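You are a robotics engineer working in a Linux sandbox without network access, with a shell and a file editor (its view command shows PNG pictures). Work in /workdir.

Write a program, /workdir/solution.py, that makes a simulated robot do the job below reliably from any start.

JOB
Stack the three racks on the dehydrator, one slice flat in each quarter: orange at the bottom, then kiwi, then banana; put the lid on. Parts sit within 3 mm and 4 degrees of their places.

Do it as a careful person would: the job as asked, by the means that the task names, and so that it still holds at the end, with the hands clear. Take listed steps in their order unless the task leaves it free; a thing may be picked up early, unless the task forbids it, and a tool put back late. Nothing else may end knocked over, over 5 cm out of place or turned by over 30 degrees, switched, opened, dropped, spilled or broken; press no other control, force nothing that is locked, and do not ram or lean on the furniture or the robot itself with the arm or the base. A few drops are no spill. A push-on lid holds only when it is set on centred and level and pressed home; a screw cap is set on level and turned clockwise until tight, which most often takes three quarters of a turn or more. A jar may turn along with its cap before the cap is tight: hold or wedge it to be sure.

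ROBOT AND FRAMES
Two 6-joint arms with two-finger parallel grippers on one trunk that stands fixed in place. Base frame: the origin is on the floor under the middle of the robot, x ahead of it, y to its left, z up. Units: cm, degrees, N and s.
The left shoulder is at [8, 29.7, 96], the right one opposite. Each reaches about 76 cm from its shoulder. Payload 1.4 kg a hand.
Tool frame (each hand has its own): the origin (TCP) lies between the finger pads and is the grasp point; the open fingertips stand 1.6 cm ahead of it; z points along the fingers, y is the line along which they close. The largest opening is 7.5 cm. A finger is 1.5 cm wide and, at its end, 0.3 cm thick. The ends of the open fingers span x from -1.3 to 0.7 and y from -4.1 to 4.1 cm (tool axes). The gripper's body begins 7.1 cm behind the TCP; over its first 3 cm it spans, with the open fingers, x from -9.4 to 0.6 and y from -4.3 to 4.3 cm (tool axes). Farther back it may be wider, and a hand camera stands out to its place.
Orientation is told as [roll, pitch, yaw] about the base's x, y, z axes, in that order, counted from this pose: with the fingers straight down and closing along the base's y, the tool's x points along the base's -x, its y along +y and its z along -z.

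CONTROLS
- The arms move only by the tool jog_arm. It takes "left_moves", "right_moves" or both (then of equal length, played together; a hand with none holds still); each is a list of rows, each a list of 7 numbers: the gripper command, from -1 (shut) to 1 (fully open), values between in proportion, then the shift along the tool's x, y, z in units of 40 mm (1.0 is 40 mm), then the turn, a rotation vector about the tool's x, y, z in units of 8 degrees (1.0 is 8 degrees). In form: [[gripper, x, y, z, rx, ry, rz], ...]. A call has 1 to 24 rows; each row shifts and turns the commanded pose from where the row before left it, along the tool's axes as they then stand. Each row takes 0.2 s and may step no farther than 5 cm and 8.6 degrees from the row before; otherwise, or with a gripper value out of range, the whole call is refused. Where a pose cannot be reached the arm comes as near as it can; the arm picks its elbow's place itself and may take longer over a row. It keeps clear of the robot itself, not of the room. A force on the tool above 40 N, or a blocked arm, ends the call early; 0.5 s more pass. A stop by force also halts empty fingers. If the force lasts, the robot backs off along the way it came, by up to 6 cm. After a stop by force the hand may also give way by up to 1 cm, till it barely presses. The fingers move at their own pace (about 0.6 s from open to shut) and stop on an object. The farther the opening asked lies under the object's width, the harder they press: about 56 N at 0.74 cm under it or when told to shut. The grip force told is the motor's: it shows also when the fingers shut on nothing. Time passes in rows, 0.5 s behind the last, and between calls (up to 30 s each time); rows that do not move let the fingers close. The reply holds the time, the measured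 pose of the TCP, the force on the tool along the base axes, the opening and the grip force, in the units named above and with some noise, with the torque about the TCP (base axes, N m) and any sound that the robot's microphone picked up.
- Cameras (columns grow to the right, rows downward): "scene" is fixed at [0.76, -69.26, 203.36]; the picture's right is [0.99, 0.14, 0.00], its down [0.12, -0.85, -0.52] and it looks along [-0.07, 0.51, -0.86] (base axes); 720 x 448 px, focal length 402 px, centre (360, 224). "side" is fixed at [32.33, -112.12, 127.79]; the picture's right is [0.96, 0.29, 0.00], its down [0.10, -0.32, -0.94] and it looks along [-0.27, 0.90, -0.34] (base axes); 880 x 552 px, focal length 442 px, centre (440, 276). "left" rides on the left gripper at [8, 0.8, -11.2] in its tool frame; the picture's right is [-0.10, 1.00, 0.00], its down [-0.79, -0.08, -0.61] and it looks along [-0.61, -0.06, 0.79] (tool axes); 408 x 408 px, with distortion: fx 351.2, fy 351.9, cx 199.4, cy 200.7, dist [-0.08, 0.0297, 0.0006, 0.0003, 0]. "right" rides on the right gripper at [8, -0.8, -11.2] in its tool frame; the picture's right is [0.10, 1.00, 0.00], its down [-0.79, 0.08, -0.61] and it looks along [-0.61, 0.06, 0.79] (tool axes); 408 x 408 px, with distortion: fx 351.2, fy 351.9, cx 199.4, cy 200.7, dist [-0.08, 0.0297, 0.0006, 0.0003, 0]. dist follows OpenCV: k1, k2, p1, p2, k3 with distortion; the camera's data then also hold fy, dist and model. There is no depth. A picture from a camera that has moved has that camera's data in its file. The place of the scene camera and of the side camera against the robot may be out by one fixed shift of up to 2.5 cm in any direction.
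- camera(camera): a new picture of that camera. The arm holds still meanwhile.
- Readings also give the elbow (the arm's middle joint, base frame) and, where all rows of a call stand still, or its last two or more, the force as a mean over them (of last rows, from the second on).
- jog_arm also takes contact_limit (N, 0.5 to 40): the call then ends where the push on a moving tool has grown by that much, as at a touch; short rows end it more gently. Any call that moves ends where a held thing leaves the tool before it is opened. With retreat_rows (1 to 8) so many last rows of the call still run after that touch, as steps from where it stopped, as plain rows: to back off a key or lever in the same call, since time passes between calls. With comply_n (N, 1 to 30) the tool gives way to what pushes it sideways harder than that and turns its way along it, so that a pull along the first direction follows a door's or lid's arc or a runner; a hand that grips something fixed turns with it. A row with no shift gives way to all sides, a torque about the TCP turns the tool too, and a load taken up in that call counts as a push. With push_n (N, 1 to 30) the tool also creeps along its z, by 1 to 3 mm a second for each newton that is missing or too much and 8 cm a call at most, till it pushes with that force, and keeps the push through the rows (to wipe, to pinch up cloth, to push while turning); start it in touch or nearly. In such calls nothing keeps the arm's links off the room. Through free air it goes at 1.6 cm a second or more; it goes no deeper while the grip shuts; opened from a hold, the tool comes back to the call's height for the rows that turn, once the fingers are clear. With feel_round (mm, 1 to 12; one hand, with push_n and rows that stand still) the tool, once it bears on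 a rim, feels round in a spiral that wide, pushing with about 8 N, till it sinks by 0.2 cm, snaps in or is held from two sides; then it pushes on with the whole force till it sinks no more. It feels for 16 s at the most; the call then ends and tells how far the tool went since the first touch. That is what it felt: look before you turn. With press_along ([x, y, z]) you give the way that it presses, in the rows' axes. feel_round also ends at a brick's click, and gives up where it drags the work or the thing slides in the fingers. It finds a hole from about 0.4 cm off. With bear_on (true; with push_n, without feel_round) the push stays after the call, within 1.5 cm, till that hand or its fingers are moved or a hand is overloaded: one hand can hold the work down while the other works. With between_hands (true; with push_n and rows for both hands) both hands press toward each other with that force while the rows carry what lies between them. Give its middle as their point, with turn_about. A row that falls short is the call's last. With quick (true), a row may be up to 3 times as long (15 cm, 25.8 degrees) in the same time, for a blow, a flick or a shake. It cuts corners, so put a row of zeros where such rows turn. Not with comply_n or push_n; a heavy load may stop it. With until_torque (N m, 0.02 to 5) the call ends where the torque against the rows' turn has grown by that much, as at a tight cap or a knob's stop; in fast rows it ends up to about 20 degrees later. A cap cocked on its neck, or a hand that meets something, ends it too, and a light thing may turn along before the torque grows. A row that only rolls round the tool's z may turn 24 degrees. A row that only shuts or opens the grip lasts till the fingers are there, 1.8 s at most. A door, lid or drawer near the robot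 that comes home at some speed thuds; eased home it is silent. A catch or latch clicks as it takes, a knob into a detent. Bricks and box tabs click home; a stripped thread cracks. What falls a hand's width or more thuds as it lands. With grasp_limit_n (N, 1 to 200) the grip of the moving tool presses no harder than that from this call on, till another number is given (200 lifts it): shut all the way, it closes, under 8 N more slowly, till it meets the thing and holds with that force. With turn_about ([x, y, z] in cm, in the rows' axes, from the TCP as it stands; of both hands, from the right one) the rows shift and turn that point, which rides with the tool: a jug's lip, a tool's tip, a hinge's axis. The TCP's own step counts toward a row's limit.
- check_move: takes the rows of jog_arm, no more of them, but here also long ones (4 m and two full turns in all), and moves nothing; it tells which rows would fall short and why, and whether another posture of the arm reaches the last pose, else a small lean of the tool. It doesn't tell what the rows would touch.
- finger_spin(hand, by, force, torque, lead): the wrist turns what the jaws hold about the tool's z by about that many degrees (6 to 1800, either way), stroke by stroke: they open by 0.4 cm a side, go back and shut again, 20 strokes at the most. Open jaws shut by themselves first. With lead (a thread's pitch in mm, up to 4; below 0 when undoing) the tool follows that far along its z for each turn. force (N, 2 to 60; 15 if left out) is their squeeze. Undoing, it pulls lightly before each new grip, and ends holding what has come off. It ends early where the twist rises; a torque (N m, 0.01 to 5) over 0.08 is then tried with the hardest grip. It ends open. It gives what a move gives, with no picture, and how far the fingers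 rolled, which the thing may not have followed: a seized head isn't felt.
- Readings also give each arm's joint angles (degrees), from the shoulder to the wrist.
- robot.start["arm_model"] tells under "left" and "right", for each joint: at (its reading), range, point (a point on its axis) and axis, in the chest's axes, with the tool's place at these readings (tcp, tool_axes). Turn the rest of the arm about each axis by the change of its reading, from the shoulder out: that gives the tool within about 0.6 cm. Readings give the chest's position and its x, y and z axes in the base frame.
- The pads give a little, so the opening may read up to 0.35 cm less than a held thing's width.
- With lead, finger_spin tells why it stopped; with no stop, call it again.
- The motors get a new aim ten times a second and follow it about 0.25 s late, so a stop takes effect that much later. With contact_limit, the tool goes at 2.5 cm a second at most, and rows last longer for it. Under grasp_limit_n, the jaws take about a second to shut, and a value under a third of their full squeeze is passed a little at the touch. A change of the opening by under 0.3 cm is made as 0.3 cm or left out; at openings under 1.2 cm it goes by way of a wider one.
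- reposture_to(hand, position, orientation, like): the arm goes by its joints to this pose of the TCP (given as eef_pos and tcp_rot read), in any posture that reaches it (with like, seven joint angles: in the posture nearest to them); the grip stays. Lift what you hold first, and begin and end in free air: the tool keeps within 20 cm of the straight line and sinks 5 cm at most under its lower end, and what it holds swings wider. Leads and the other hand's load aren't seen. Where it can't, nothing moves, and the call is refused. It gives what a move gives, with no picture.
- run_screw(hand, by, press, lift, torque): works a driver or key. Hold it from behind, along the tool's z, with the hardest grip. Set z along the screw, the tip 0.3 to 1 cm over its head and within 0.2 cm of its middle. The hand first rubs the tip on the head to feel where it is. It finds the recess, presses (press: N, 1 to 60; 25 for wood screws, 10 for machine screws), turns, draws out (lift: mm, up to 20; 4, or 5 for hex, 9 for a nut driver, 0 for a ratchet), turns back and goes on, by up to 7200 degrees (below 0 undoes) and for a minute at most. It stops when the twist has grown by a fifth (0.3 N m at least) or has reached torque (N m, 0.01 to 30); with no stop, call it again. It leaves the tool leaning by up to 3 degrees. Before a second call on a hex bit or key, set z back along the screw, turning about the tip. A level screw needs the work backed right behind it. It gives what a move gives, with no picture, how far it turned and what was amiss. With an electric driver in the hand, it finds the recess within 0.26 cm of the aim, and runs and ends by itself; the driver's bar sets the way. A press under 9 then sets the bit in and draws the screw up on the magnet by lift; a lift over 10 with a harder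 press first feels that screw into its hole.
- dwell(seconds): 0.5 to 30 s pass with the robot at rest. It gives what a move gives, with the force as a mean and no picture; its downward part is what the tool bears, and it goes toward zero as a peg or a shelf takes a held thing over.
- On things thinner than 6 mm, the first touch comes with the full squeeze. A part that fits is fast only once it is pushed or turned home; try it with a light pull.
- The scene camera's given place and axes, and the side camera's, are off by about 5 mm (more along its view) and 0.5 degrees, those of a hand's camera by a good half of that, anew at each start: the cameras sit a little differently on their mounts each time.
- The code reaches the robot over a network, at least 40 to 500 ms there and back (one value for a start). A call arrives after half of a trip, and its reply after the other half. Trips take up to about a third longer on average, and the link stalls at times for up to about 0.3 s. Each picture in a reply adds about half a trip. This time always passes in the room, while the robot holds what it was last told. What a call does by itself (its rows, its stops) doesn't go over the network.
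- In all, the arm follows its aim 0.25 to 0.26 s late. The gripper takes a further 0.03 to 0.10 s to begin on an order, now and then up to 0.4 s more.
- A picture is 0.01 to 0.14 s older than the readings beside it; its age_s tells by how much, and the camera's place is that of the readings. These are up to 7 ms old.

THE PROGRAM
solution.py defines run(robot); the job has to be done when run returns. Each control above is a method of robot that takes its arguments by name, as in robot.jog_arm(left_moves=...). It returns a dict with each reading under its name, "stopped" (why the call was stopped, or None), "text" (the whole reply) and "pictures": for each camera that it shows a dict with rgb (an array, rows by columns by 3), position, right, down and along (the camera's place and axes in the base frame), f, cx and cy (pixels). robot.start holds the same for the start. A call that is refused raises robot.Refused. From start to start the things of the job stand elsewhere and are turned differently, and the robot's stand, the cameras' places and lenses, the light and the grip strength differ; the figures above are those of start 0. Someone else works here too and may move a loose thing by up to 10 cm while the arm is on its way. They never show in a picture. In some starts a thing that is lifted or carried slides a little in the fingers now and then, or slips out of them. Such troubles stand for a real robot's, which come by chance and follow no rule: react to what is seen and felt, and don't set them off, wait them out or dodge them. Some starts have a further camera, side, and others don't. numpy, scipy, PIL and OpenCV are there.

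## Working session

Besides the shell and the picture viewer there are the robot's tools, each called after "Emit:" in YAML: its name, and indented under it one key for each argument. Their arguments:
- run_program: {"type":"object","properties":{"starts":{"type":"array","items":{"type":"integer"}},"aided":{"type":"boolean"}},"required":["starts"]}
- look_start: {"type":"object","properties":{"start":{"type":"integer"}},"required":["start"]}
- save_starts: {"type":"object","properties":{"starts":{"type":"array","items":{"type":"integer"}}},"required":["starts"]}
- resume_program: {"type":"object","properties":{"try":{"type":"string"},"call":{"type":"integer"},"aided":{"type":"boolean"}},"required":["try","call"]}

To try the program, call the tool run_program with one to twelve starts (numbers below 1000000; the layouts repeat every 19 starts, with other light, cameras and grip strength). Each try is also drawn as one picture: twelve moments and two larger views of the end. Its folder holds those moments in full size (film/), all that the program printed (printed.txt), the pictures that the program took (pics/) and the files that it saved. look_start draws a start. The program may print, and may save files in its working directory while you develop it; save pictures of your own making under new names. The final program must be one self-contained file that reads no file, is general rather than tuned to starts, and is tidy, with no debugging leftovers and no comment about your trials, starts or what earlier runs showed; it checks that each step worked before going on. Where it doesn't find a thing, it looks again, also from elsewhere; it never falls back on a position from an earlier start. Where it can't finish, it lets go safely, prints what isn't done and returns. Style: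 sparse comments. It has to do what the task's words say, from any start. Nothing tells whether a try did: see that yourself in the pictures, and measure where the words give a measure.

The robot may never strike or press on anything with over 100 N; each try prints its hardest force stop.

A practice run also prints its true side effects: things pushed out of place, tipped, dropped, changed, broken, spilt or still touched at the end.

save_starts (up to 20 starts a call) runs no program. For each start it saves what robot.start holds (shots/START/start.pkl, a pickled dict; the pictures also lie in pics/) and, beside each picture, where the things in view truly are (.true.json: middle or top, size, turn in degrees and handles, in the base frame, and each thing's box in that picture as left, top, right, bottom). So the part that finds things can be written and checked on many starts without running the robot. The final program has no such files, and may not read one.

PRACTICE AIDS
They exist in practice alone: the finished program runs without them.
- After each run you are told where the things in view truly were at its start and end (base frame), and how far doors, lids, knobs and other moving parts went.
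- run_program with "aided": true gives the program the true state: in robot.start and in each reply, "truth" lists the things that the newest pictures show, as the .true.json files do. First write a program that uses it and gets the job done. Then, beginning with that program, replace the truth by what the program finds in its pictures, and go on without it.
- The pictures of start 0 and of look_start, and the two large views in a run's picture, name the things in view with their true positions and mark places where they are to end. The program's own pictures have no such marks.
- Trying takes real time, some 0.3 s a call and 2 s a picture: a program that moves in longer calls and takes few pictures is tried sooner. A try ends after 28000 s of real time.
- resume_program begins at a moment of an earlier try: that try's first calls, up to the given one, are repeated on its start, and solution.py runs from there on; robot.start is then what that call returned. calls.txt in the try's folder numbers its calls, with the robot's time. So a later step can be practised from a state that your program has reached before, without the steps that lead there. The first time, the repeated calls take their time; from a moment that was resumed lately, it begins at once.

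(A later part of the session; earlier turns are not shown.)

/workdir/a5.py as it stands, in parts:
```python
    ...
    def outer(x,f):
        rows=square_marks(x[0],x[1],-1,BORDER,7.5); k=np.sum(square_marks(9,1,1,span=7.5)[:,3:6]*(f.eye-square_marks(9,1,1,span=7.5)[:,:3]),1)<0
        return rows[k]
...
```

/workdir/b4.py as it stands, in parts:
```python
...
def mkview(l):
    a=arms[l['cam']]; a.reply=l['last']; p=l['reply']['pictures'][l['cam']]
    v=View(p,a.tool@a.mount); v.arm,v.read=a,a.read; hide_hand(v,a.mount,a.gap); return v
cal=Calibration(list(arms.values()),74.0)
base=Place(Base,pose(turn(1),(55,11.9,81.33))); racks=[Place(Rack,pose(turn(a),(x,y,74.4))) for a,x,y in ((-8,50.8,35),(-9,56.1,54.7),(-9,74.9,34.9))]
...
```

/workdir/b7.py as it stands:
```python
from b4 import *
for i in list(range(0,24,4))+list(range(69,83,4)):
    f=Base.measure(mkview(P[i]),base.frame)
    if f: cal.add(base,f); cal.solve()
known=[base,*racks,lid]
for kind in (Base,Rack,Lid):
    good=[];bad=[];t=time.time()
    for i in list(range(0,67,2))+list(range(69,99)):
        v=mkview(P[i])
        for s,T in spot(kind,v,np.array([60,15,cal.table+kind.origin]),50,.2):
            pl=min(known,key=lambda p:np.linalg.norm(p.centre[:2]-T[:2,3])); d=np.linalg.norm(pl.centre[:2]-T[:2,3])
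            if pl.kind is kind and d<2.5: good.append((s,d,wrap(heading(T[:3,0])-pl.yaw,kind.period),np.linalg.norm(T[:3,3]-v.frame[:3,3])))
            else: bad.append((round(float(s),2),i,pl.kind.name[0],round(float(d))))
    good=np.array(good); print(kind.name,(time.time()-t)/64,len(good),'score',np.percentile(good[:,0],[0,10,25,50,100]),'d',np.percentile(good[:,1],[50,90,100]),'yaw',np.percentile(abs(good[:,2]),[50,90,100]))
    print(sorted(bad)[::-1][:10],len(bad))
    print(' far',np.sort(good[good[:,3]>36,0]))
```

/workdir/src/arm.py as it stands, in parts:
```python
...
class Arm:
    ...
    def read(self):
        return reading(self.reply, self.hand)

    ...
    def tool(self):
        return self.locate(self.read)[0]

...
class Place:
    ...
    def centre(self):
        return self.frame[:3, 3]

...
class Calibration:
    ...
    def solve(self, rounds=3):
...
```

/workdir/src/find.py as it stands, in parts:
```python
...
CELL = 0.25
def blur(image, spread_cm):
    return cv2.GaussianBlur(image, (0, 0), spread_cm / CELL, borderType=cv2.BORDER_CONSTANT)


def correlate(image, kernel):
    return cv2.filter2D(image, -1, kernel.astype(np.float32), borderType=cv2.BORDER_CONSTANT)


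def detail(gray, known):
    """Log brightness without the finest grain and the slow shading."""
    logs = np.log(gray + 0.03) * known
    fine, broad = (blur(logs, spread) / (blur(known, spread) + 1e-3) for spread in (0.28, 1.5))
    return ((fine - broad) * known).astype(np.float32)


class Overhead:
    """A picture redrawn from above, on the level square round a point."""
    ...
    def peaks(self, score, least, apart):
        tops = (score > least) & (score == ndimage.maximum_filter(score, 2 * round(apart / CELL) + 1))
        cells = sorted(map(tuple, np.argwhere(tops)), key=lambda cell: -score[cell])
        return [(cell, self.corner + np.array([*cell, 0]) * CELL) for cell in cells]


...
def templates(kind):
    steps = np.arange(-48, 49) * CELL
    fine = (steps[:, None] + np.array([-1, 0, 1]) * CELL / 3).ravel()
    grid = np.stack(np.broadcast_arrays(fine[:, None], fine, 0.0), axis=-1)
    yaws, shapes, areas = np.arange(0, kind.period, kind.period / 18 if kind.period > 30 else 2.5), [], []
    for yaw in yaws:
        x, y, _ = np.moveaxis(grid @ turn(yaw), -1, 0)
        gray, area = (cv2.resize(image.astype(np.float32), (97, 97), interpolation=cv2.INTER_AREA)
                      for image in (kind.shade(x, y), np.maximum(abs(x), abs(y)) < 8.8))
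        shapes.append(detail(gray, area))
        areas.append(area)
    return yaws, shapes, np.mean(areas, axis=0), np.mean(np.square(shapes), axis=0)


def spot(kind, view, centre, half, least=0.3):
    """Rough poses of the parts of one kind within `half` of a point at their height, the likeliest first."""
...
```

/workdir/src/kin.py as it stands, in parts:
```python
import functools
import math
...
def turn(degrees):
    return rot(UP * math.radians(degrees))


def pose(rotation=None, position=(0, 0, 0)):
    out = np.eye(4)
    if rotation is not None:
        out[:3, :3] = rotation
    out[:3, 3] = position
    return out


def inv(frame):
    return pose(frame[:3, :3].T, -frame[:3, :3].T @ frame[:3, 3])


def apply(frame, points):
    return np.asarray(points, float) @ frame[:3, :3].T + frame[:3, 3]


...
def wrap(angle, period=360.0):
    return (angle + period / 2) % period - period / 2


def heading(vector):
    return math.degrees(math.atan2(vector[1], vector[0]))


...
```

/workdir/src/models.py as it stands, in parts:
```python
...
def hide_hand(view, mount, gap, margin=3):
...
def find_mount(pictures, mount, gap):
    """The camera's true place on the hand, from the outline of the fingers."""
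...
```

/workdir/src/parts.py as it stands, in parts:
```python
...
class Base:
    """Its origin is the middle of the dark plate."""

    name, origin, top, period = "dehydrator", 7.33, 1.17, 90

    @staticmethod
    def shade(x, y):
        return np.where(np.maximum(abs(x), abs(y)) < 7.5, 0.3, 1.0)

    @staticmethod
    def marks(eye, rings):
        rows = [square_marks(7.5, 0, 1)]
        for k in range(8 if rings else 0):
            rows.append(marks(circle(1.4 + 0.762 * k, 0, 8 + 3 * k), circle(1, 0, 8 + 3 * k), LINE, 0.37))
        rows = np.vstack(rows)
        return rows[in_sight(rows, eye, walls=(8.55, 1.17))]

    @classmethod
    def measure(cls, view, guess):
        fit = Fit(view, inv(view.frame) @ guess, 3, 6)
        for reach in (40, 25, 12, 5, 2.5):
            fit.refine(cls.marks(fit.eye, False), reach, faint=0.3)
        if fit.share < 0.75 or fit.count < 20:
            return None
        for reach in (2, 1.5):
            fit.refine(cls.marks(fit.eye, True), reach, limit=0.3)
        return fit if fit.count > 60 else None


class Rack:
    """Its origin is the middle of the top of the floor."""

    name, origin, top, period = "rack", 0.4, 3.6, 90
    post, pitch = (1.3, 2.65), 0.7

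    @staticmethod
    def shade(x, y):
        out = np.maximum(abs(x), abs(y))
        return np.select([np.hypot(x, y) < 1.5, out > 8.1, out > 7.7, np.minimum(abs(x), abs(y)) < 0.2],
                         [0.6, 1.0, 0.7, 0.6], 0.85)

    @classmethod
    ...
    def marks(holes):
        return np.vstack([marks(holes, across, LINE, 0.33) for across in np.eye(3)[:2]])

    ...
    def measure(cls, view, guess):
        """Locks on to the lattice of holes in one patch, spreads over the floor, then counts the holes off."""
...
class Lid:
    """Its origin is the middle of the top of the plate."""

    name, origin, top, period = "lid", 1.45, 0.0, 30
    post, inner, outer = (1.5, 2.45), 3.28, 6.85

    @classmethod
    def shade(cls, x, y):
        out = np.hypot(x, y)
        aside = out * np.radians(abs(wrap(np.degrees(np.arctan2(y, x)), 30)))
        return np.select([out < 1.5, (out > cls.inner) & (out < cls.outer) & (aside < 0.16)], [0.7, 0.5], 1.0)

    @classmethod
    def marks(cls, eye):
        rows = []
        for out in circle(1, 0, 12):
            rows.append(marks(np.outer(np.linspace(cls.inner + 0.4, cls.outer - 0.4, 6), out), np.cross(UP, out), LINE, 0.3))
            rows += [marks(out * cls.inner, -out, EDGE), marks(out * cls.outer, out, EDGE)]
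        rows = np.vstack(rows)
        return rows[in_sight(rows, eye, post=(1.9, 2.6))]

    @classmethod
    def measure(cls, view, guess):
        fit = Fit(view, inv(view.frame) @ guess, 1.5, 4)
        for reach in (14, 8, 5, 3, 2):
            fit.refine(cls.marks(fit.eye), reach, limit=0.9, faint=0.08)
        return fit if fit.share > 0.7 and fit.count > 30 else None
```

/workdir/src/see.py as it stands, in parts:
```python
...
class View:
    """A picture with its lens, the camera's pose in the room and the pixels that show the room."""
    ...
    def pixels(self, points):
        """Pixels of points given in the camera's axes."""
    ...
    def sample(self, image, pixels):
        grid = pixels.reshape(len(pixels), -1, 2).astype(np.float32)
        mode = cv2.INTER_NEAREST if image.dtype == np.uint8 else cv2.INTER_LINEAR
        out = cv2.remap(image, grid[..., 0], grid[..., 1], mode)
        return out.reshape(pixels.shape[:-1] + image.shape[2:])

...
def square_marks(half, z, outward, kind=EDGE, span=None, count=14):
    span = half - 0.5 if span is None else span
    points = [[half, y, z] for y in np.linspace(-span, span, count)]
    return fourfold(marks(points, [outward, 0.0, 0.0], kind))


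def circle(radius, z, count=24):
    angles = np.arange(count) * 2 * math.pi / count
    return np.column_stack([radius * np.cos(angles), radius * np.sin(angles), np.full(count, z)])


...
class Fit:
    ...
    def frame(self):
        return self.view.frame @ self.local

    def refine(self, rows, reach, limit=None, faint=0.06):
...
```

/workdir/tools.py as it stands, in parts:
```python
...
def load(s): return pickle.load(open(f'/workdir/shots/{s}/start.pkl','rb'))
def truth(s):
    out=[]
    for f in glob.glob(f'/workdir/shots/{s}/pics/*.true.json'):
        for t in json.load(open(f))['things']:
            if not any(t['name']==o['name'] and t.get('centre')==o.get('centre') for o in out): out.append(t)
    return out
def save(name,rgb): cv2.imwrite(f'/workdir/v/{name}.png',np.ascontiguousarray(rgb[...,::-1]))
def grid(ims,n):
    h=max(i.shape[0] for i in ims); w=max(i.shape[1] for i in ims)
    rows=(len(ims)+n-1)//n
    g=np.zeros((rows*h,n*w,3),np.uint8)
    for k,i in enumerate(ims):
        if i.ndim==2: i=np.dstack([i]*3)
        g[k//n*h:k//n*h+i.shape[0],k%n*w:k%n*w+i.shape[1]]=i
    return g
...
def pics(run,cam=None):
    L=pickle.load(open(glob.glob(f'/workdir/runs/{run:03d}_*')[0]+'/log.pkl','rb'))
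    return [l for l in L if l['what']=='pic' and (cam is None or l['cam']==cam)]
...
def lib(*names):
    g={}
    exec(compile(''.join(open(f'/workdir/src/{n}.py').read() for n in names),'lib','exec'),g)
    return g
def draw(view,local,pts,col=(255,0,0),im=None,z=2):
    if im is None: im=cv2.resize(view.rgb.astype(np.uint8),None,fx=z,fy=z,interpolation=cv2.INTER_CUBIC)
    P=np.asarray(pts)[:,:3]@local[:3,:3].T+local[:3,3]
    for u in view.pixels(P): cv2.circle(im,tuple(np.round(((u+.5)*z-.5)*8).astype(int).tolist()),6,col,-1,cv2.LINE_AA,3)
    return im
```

View /workdir/v/g.png

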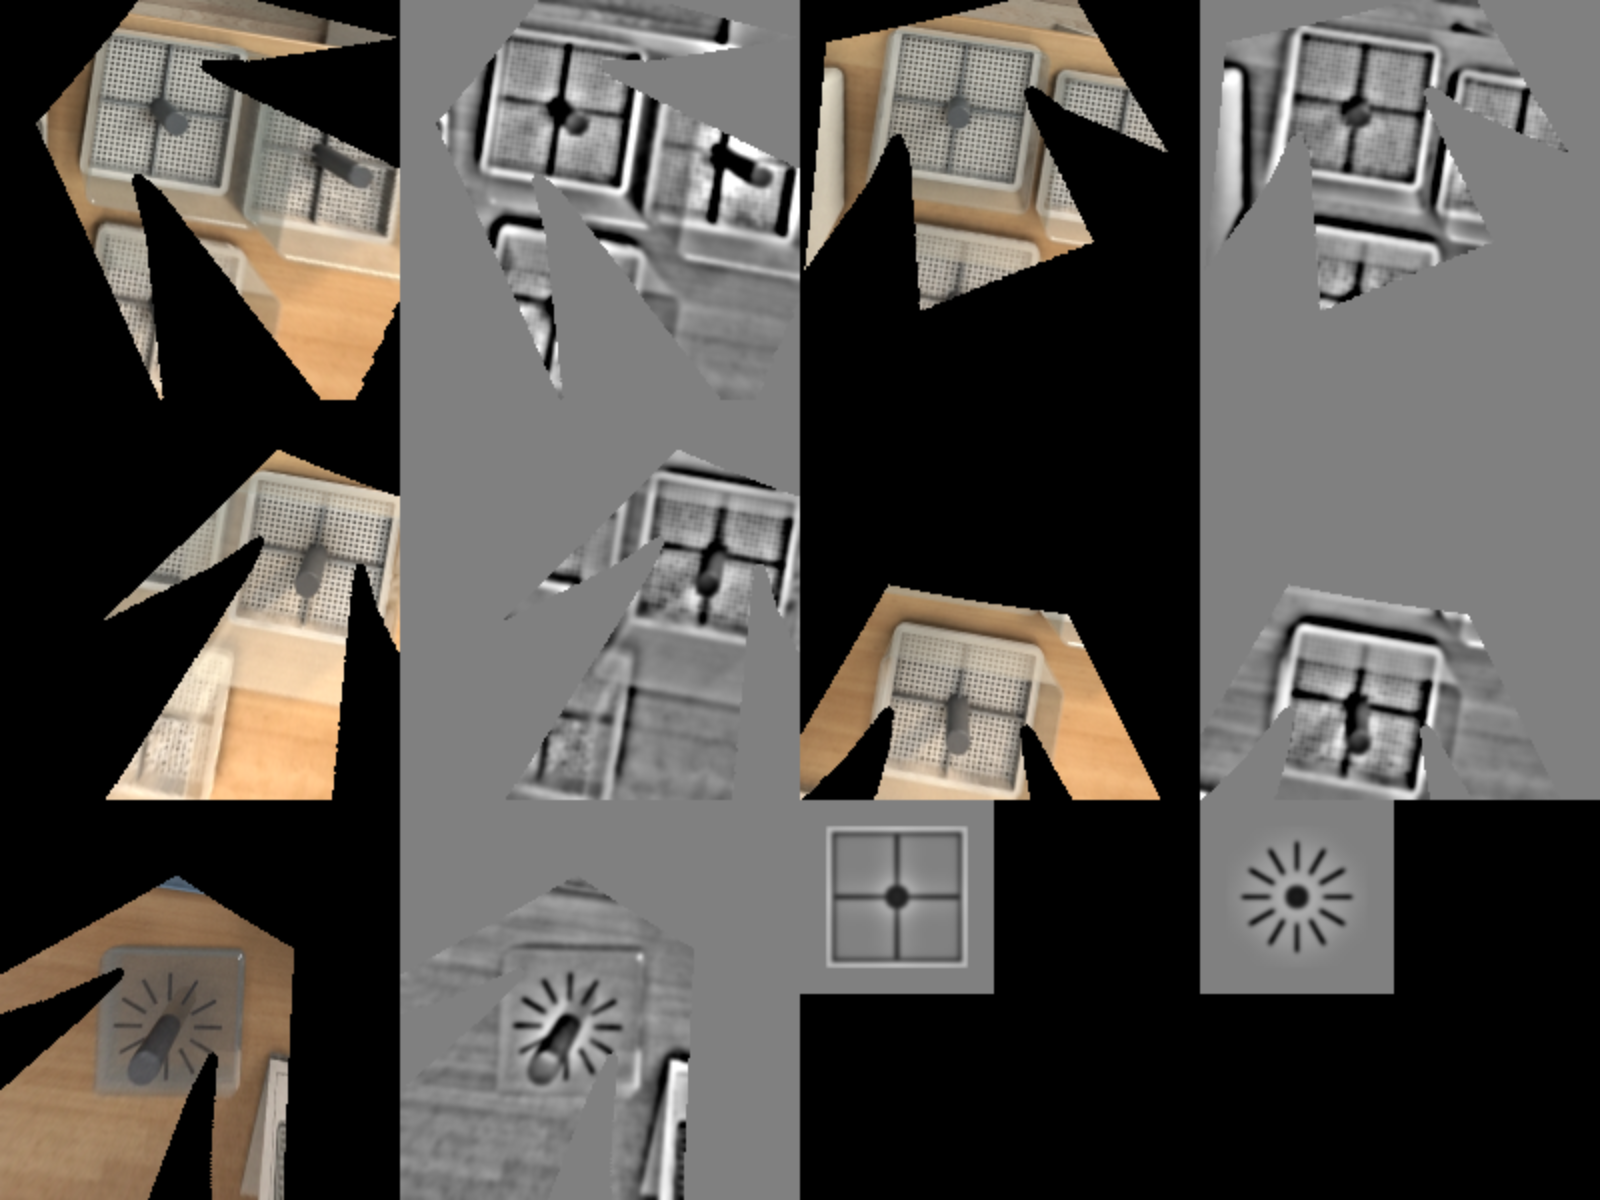

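```bash
cd /workdir && python - <<'E'
s=open('src/parts.py').read()
s=s.replace('''        out = np.maximum(abs(x), abs(y))
        return np.select([np.hypot(x, y) < 1.5, out > 8.1, out > 7.7, np.minimum(abs(x), abs(y)) < 0.2],
                         [0.6, 1.0, 0.7, 0.6], 0.85)
''','''        return np.where((np.hypot(x, y) < 1.5) | (np.minimum(abs(x), abs(y)) < 0.25), 0.6, 1.0)
''')
s=s.replace('name, origin, top, period = "dehydrator", 7.33, 1.17, 90','name, origin, top, period, pattern = "dehydrator", 7.33, 1.17, 90, 8.8')
s=s.replace('name, origin, top, period = "rack", 0.4, 3.6, 90','name, origin, top, period, pattern = "rack", 0.4, 3.6, 90, 6.8')
s=s.replace('name, origin, top, period = "lid", 1.45, 0.0, 30','name, origin, top, period, pattern = "lid", 1.45, 0.0, 30, 7.5')
open('src/parts.py','w').write(s)
s=open('src/find.py').read()
s=s.replace('abs(y)) < 8.8))','abs(y)) < kind.pattern))')
open('src/find.py','w').write(s)
E
sed -i 's/cal.table+kind.origin\])/cal.table+kind.origin+.2*(kind is Rack)])/; s/for kind in (Base,Rack,Lid)/for kind in (Rack,Lid)/' b7.py; python b7.py
```

```text
rack 0.732048362493515 57 score [0.27 0.36 0.44 0.59 0.74] d [0.64 1.28 2.16] yaw [ 1.  6. 36.]
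[(0.6, 56, 'r', 9), (0.59, 52, 'r', 9), (0.58, 64, 'r', 9), (0.58, 48, 'r', 8), (0.58, 46, 'r', 9), (0.57, 62, 'r', 10), (0.57, 34, 'r', 15), (0.56, 74, 'r', 16), (0.56, 60, 'r', 10), (0.55, 60, 'r', 8)] 808
 far [0.3  0.33 0.34 0.34 0.35 0.38 0.38 0.39 0.41 0.43 0.43 0.43 0.44 0.44 0.45 0.45 0.46 0.47 0.48 0.5  0.51 0.51 0.52 0.53 0.57 0.58 0.58 0.59 0.6  0.61 0.61 0.65 0.66 0.69]
lid 0.49823712185025215 21 score [0.37 0.47 0.54 0.58 0.79] d [0.88 1.29 1.38] yaw [0.5 2.  2. ]
[(0.38, 58, 'r', 1), (0.37, 38, 'r', 1), (0.37, 24, 'r', 1), (0.36, 70, 'r', 3), (0.36, 38, 'r', 16), (0.36, 34, 'r', 1), (0.36, 28, 'r', 1), (0.35, 0, 'r', 2), (0.34, 75, 'l', 27), (0.34, 69, 'r', 13)] 505
 far [0.37 0.46 0.47 0.54 0.61]
```

```bash
cd /workdir && cat > b9.py <<'E'
from b4 import *
for i in list(range(0,24,4))+list(range(69,83,4)):
    f=Base.measure(mkview(P[i]),base.frame)
    if f: cal.add(base,f); cal.solve()
known=[base,*racks,lid]; kind=Rack
rows=[]
for i in list(range(0,67,2))+list(range(69,99,2)):
    v=mkview(P[i]); c=np.array([60,15,cal.table+.6]); o=Overhead(v,c,59)
    g=np.log(o.rgb.mean(2)+.03)*o.known; k=o.known
    grain=np.abs(g-blur(g,.25)/(blur(k,.25)+1e-3))*k; grain=blur(grain,.6)/(blur(k,.6)+1e-3)
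    warm=(o.rgb[...,0]-o.rgb[...,2])/(o.rgb[...,0]+o.rgb[...,2]+.01)
    img=detail(o.rgb.mean(2),k)
    for s,T in spot(kind,v,c,50,.25):
        pl=min(known,key=lambda p:np.linalg.norm(p.centre[:2]-T[:2,3])); d=np.linalg.norm(pl.centre[:2]-T[:2,3])
        def at(im,pts):
            q=(apply(T,pts)-o.corner)[:,:2]/CELL; m=ndimage.map_coordinates(k,q.T,order=0)>0
            return ndimage.map_coordinates(im,q.T,order=1)[m]
        gp=np.array([[x,y,0] for x in np.linspace(-7,7,14) for y in np.linspace(-7,7,14)])
        quads=[np.median(x) for x in (at(grain,gp[(gp[:,0]*a>1)&(gp[:,1]*b>1)]) for a in (-1,1) for b in (-1,1)) if len(x)>5]
        arms_=[-np.mean(x) for x in (at(img,np.outer(np.linspace(2,6.5,12),u)) for u in circle(1,0,4)) if len(x)>3]
        hubd=at(img,circle(.7,0,8))
        rows.append((pl.kind is kind and d<2.5,s,np.mean(at(warm,gp)<.17),np.median(at(grain,gp)),min(quads or [0]),min(arms_ or [0]),-hubd.mean() if len(hubd) else 0,np.linalg.norm(T[:3,3]-v.frame[:3,3]),i))
R=np.array(rows); np.save('/tmp/R.npy',R); np.set_printoptions(precision=3)
g=R[:,0]>0
for k,n in enumerate('ncc pale grain mingrain minarm hub'.split(),1): print(n,np.percentile(R[g,k],[0,10,25,50]),np.percentile(R[~g,k],[50,75,90,97,100]))
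print(R[g][np.argsort(R[g,1])][:14]); b=R[~g]; b=b[(b[:,2]>.9)&(b[:,4]>.012)]; print(len(b),b[np.argsort(-b[:,1])][:10])
E
python b9.py
```

```text
ncc [0.273 0.346 0.445 0.613] [0.375 0.431 0.481 0.524 0.597]
pale [0.97 1.   1.   1.  ] [0.737 0.91  1.    1.    1.   ]
grain [0.027 0.039 0.066 0.111] [0.032 0.056 0.101 0.143 0.193]
mingrain [0.015 0.029 0.049 0.089] [0.009 0.02  0.03  0.058 0.148]
minarm [-0.077  0.004  0.025  0.098] [-0.015  0.006  0.046  0.125  0.358]
hub [0.061 0.164 0.223 0.333] [0.184 0.248 0.349 0.468 0.609]
[[ 1.     0.273  0.97   0.166  0.176  0.133  0.175 32.945 40.   ]
 [ 1.     0.297  0.989  0.027  0.023  0.056  0.091 47.383 50.   ]
 [ 1.     0.328  1.     0.131  0.131  0.037  0.223 36.531 26.   ]
 [ 1.     0.338  1.     0.05   0.015 -0.018  0.142 47.161 79.   ]
 [ 1.     0.342  1.     0.039  0.029 -0.069  0.32  58.872 73.   ]
 [ 1.     0.347  1.     0.037  0.033  0.042  0.061 66.144 79.   ]
 [ 1.     0.378  1.     0.035  0.028  0.028  0.201 58.775 81.   ]
 [ 1.     0.392  1.     0.066  0.058  0.098  0.263 51.357 20.   ]
 [ 1.     0.413  0.991  0.039  0.024 -0.077  0.333 49.528 48.   ]
 [ 1.     0.429  1.     0.083  0.076  0.011  0.369 51.928 71.   ]
 [ 1.     0.43   1.     0.104  0.086  0.005  0.411 48.036 75.   ]
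 [ 1.     0.442  1.     0.09   0.075  0.122  0.411 48.386 36.   ]
 [ 1.     0.445  1.     0.039  0.034  0.007  0.095 70.137 73.   ]
 [ 1.     0.458  1.     0.04   0.033  0.019  0.389 61.121 71.   ]]
106 [[ 0.     0.524  0.908  0.035  0.022 -0.027  0.207 46.42  38.   ]
 [ 0.     0.522  0.928  0.1    0.055 -0.037  0.148 31.347 52.   ]
 [ 0.     0.497  1.     0.037  0.022  0.03   0.137 48.266 54.   ]
 [ 0.     0.492  0.979  0.03   0.02   0.046  0.206 31.424 87.   ]
 [ 0.     0.487  0.919  0.028  0.018 -0.003  0.179 68.174 71.   ]
 [ 0.     0.485  0.973  0.081  0.072  0.18   0.154 52.932 71.   ]
 [ 0.     0.483  1.     0.024  0.018  0.052  0.22  68.786 20.   ]
 [ 0.     0.476  0.979  0.041  0.029  0.023  0.449 30.4   83.   ]
 [ 0.     0.467  0.978  0.068  0.059  0.066  0.26  75.369 75.   ]
 [ 0.     0.465  1.     0.067  0.03   0.185  0.215 59.529 71.   ]]
```

```bash
cd /workdir && cat > b10.py <<'E'
from tools import *
globals().update(lib('kin','see','models','parts','find','arm'))
def startview(s):
    class R: start=load(s)
    a=Arm(R,'left'); p=R.start['pictures']['left']; a.mount,q=find_mount([p],a.mount,7.5)
    v=View(p,a.tool@a.mount); v.arm,v.read=a,a.read; hide_hand(v,a.mount,a.gap)
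    T=truth(s); b=[t for t in T if 'base' in t['name']][0]
    c=spot(Base,v,np.array([50,20,81.33]),35)
    for sc,g in c[:3]:
        f=Base.measure(v,g)
        if f: break
    if not f: return None,T,(c[0][0] if c else 0)
    B=pose(turn(heading(f.frame[:3,0])+wrap(b['yaw']-heading(f.frame[:3,0]),90)),[*b['centre'][:2],81.33]); v.frame=B@inv(f.local); v.base=B
    return v,T,sc
if __name__=='__main__':
  out={}
  for s in range(19):
    v,T,sc=startview(s)
    if v is None: print(s,'no base',sc); continue
    def col(pts):
        uv=v.pixels(apply(inv(v.frame),pts))[None]; m=v.sample(v.free,uv)[0]>0
        return np.median(v.sample(v.rgb,uv)[0][m],0) if m.mean()>.7 else None
    plate=col(apply(v.base,np.vstack([circle(r,0,30) for r in np.arange(.5,4,.15)])))
    sq=square_marks(8.05,0,1,span=7)[:,:3]; uv=v.pixels(apply(inv(v.frame)@v.base,sq))[None]; m=v.sample(v.free,uv)[0]>0; white=np.median(v.sample(v.rgb,uv)[0][m],0)
    ch=lambda c:np.log([c[0]/c[1],c[1]/c[2]])
    line=f'{s} {sc:.2f} w{white.round()} {ch(white)} pl{ch(plate)-ch(white)}'
    for n in 'okb':
        cs=[col(np.vstack([circle(r*t['size'][0]/2,t['foot_top_z'][1],20) for r in (.5,.65,.8)])+[*t['centre'][:2],0]) for t in T if t['name'][0]==n and 'slice' in t['name']]
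        cs=[c for c in cs if c is not None]
        if cs: line+=f' {n}{ch(cs[0])-ch(white)}{cs[0].mean()/white.mean():.2f}'
    rgb=v.rgb[:150].reshape(-1,3)+1; C=np.log([rgb[:,0]/rgb[:,1],rgb[:,1]/rgb[:,2]]).T-ch(white)
    wd=(C[:,1]>.2)&(C[:,0]>.1); bl=C[:,0]<-.15
    line+=f' wood{np.median(C[wd],0)} tray{np.median(C[bl],0) if bl.sum()>300 else ""}'
    print(line)
E
python b10.py
```

```text
0 0.52 w[217. 211. 206.] [0.02 0.03] pl[-0.03 -0.06] k[-0.23  0.89]0.67 b[-0.02  0.18]1.13 wood[0.18 0.24] tray[-0.18 -0.14]
1 0.54 w[191. 200. 199.] [-0.05  0.01] pl[-0.02 -0.06] k[-0.26  0.99]0.52 b[0.05 0.18]1.03 wood[0.18 0.24] tray[-0.2  -0.14]
2 0.82 w[166. 172. 168.] [-0.03  0.02] pl[-0.03 -0.06] o[0.36 0.65]0.89 k[-0.27  1.17]0.66 b[0.06 0.17]1.19 wood[0.18 0.25] tray[-0.19 -0.15]
3 0.93 w[223. 225. 204.] [-0.01  0.1 ] pl[-0.02 -0.07] k[-0.23  0.92]0.55 b[0.06 0.19]0.95 wood[0.18 0.24] tray[-0.19 -0.14]
4 0.78 w[199. 197. 190.] [0.01 0.03] pl[-0.03 -0.07] o[0.32 0.53]0.82 k[-0.24  1.07]0.57 b[0.04 0.17]1.14 wood[0.18 0.23] tray[-0.18 -0.14]
5 0.77 w[203. 197. 187.] [0.03 0.05] pl[-0.02 -0.07] o[0.36 0.31]0.71 k[-0.24  0.92]0.55 b[0.05 0.2 ]1.11 wood[0.18 0.25] tray[-0.19 -0.14]
6 0.74 w[244. 229. 208.] [0.06 0.1 ] pl[-0.02 -0.06] k[-0.24  1.19]0.67 b[-0.06  0.03]1.08 wood[0.15 0.26] tray[-0.16 -0.1 ]
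7 0.84 w[182. 177. 167.] [0.03 0.06] pl[-0.07 -0.1 ] o[0.32 0.62]0.57 b[0.03 0.17]1.19 wood[0.17 0.26] tray
8 0.79 w[184. 180. 166.] [0.02 0.08] pl[-0.03 -0.08] o[0.35 0.67]0.78 k[-0.27  1.06]0.51 b[0.06 0.18]1.12 wood[0.19 0.25] tray[-0.2  -0.16]
9 0.81 w[170. 198. 208.] [-0.15 -0.05] pl[-0.03 -0.07] o[0.27 0.47]0.89 k[-0.26  0.96]0.63 b[0.05 0.13]1.15 wood[0.18 0.23] tray[-0.19 -0.13]
10 no base 0.62672585
11 0.88 w[186. 180. 158.] [0.03 0.13] pl[-0.02 -0.06] o[0.39 0.75]0.70 k[-0.29  1.34]0.58 wood[0.22 0.3 ] tray[-0.19 -0.14]
12 no base 0.68876106
13 0.81 w[148. 156. 159.] [-0.05 -0.02] pl[-0.03 -0.07] o[0.4  0.64]0.72 k[-0.25  1.1 ]0.60 wood[0.18 0.22] tray[-0.2  -0.15]
14 0.85 w[157. 154. 144.] [0.02 0.07] pl[-0.02 -0.05] k[-0.27  1.03]0.58 b[0.06 0.18]1.06 wood[0.18 0.27] tray[-0.2  -0.15]Traceback (most recent call last):
  File "/workdir/b10.py", line 26, in <module>
    line=f'{s} {sc:.2f} w{white.round()} {ch(white)} pl{ch(plate)-ch(white)}'
                                                        ~~^^^^^^^
  File "/workdir/b10.py", line 25, in <lambda>
    ch=lambda c:np.log([c[0]/c[1],c[1]/c[2]])
                        ~^^^
TypeError: 'NoneType' object is not subscriptable
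```

```bash
cd /workdir && cat > b11.py <<'E'
from tools import *
P=pics(4); print([(i,l['cam'][0]) for i,l in enumerate(P)])
Q=[l for l in P if l['cam']=='right']
ims=[cv2.resize(l['reply']['pictures']['right']['rgb'][:310],None,fx=2,fy=2,interpolation=cv2.INTER_CUBIC) for l in Q[:4]]
save('g',grid(ims,2))
E
python b11.py
```

```text
[(0, 'l'), (1, 'l'), (2, 'l'), (3, 'l'), (4, 'l'), (5, 'l'), (6, 'l'), (7, 'l'), (8, 'l'), (9, 'l'), (10, 'l'), (11, 'l'), (12, 'l'), (13, 'l'), (14, 's'), (15, 's'), (16, 'r'), (17, 'r'), (18, 'r'), (19, 'r'), (20, 'r'), (21, 'r'), (22, 'r'), (23, 's'), (24, 's'), (25, 'r'), (26, 'r')]
```

View /workdir/v/g.png

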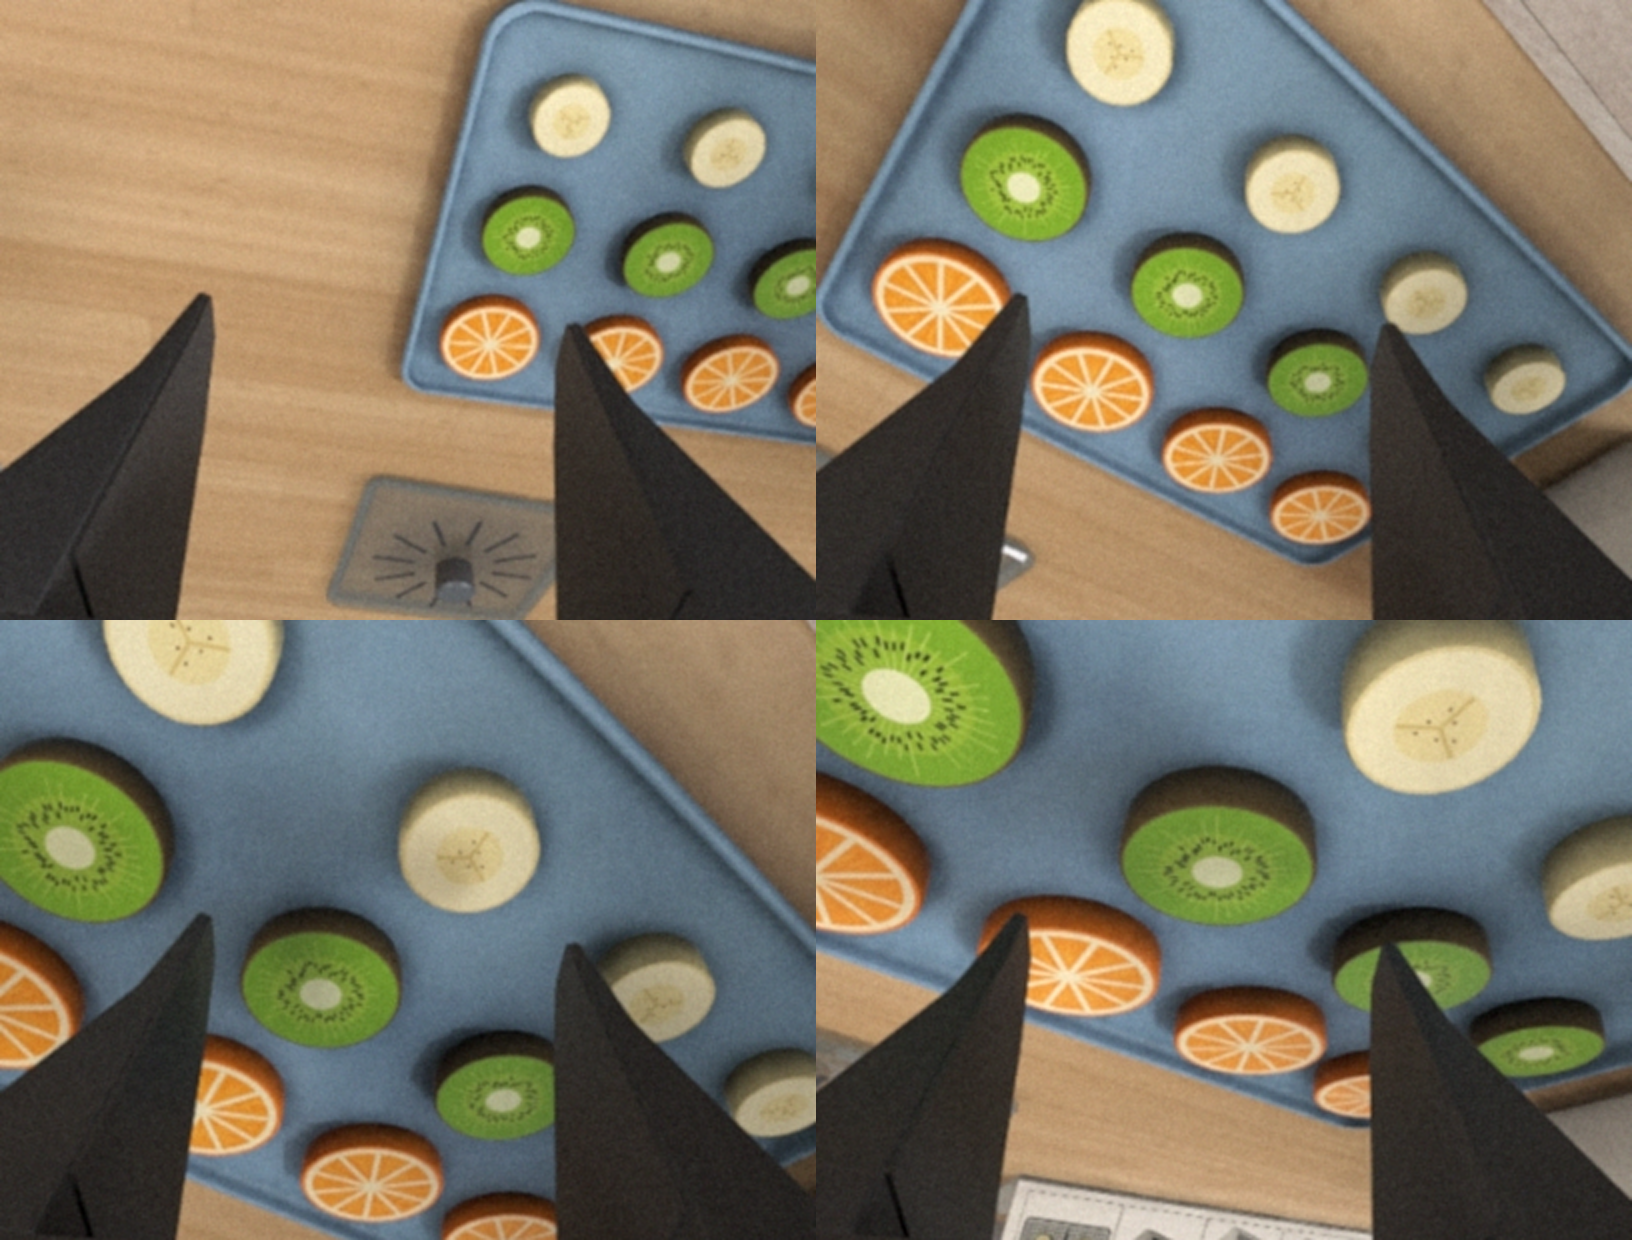

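```bash
cd /workdir && cat >> src/parts.py <<'E'


class Fruit:
    """A kind of slice. Its origin is the middle of the upper face."""

    def __init__(self, name, radius, thickness, face, tint, hue, leeway):
        self.name, self.radius, self.origin, self.face = name, radius, thickness, face
        self.tint, self.hue, self.leeway = np.array(tint, np.float32), np.array(hue), np.array(leeway)

    def measure(self, view, guess, tilt=0.5, rise=0.4):
        tinted = copy.copy(view)
        tinted.rgb = np.maximum(view.rgb @ self.tint, 0)[..., None].repeat(3, axis=2)
        fit = Fit(tinted, inv(view.frame) @ guess, [1, 1, rise], tilt)
        rows = marks(circle(self.face, 0, 40), -circle(1, 0, 40))
        for reach, limit in ((14, 0.7), (7, 0.35), (3, 0.2), (2, 0.15)):
            fit.refine(rows, reach, limit=limit, faint=0.04)
        return fit if fit.share > 0.7 and fit.count >= 14 else None


ORANGE = Fruit("orange", 2.75, 1.1, 2.52, (0, 1, 0), (0.35, 0.56), (0.10, 0.22))
KIWI = Fruit("kiwi", 2.3, 1.1, 2.25, (-0.6, 1.6, -0.8), (-0.22, 0.85), (0.13, 0.42))
BANANA = Fruit("banana", 1.65, 1.3, 1.62, (0, 1.4, -0.6), (0.04, 0.19), (0.09, 0.15))
FRUITS = (ORANGE, KIWI, BANANA)
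E
sed -i 's/^import functools$/import copy\nimport functools/' src/kin.py
cat >> src/find.py <<'E'


def hue(rgb):
    logs = np.log(rgb + 0.01)
    return logs[..., :2] - logs[..., 1:]


def spot_slices(fruit, view, centre, half):
    """Rough middles of discs of a fruit's size and colour that stand out all round, the likeliest first."""
    above = Overhead(view, centre, half + 4)
    steps = np.arange(-16, 17) * CELL
    out, bearing = np.hypot(steps[:, None], steps), np.degrees(np.arctan2(steps, steps[:, None]))

    def mean(mask):
        share = correlate(above.known, mask / mask.sum())
        return correlate(above.rgb * above.known[..., None], mask / mask.sum()) / (share[..., None] + 1e-4), share

    def look(rgb):
        return np.concatenate([hue(np.maximum(rgb, 0)), 0.5 * np.log(np.maximum(rgb[..., 1:2], 0) + 0.01)], axis=-1)

    inside, shown = mean(out < 0.9 * fruit.radius)
    face, steps_out = look(inside), []
    for sector in range(0, 360, 45):
        wedge = abs(wrap(bearing - sector)) < 22.5
        (near, _), (far, share) = (mean(wedge & (abs(out - fruit.radius - by) < 0.3)) for by in (-0.5, 0.4))
        step = np.linalg.norm(look(far) - face, axis=-1) - np.linalg.norm(look(near) - face, axis=-1)
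        steps_out.append(np.where(share > 0.5, np.minimum(step, 0.3), 0.02))
    off = np.linalg.norm((face[..., :2] - fruit.hue) / fruit.leeway, axis=-1)
    score = np.sort(steps_out, axis=0)[1:6].mean(axis=0) * np.clip(1.5 - off, 0, 1) * (shown > 0.7)
    return [(score[cell], pose(None, point)) for cell, point in above.peaks(score, 0.02, fruit.radius)
            if np.abs(point - centre).max() <= half]
E
python - <<'E'
s=open('/workdir/src/parts.py').read()
s=s.replace('''        return fit if fit.count > 60 else None
''','''        return fit if fit.count > 60 else None

    @staticmethod
    def cast(fit):
        """The colour of white in this picture, judged by the slate-grey plate."""
        view = fit.view
        spots = view.pixels(apply(fit.local, np.vstack([circle(r, 0, 30) for r in np.arange(0.5, 7, 0.15)])))[None]
        colour = view.sample(view.rgb, spots)[view.sample(view.free, spots) > 0].mean(axis=0) / [0.975, 1, 1.067]
        return (colour / colour[1]).astype(np.float32)
''',1)
open('/workdir/src/parts.py','w').write(s)
E
sed -i 's/v.base=B/v.base=B; v.rgb=v.rgb\/Base.cast(f)/' b10.py
cat > b12.py <<'E'
from b10 import *
import time
res={f.name:[] for f in FRUITS}; ims=[]
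for s in range(19):
    v,T,sc=startview(s)
    if v is None: continue
    im=None
    for fr in FRUITS:
        tt=[np.array([*t['centre'][:2],t['foot_top_z'][1]]) for t in T if t['name'].startswith(fr.name)]
        t=time.time(); C=spot_slices(fr,v,np.array([50,15,74.5+fr.origin]),35); t=time.time()-t
        for sc,g in C:
            d=min(tt,key=lambda p:np.linalg.norm(p-g[:3,3])); f=fr.measure(v,g)
            e=f.frame[:3,3]-d if f else np.full(3,np.nan)
            res[fr.name].append((np.linalg.norm(d-g[:3,3])<1.5,sc,f.share if f else 0,*e,s))
            im=draw(v,f.local if f else inv(v.frame)@g,circle(fr.face,0,16),(255,0,255) if f else (0,0,0),im,z=1)
    ims.append(im[:310] if im is not None else v.rgb[:310].astype(np.uint8))
np.set_printoptions(precision=3)
for n,R in res.items():
    R=np.array(R); g=R[:,0]>0; print(n,g.sum(),'score',np.sort(R[g,1])[:6],np.median(R[g,1]),'nofit',(R[g,2]==0).sum(),'err',np.nanmean(R[g,3:6],0),np.nanstd(R[g,3:6],0),'false',(~g).sum(),np.sort(R[~g,1])[::-1][:6],'fit',(R[~g,2]>0).sum())
print(t); save('g',grid(ims,5))
E
python b12.py
```

```text
orange 57 score [0.034 0.077 0.139 0.188 0.188 0.188] 0.30000001192092896 nofit 3 err [-0.655  0.561  1.084] [0.186 0.229 0.339] false 1 [0.02] fit 0
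kiwi 168 score [0.127 0.186 0.188 0.188 0.188 0.188] 0.30000001192092896 nofit 14 err [ 0.408 -0.388 -0.678] [0.186 0.135 0.184] false 0 [] fit 0
banana 35 score [0.026 0.034 0.039 0.073 0.093 0.189] 0.30000001192092896 nofit 5 err [ 0.131 -0.051 -0.034] [0.185 0.214 0.269] false 303 [0.114 0.108 0.1   0.096 0.095 0.086] fit 1
0.4145057201385498
```

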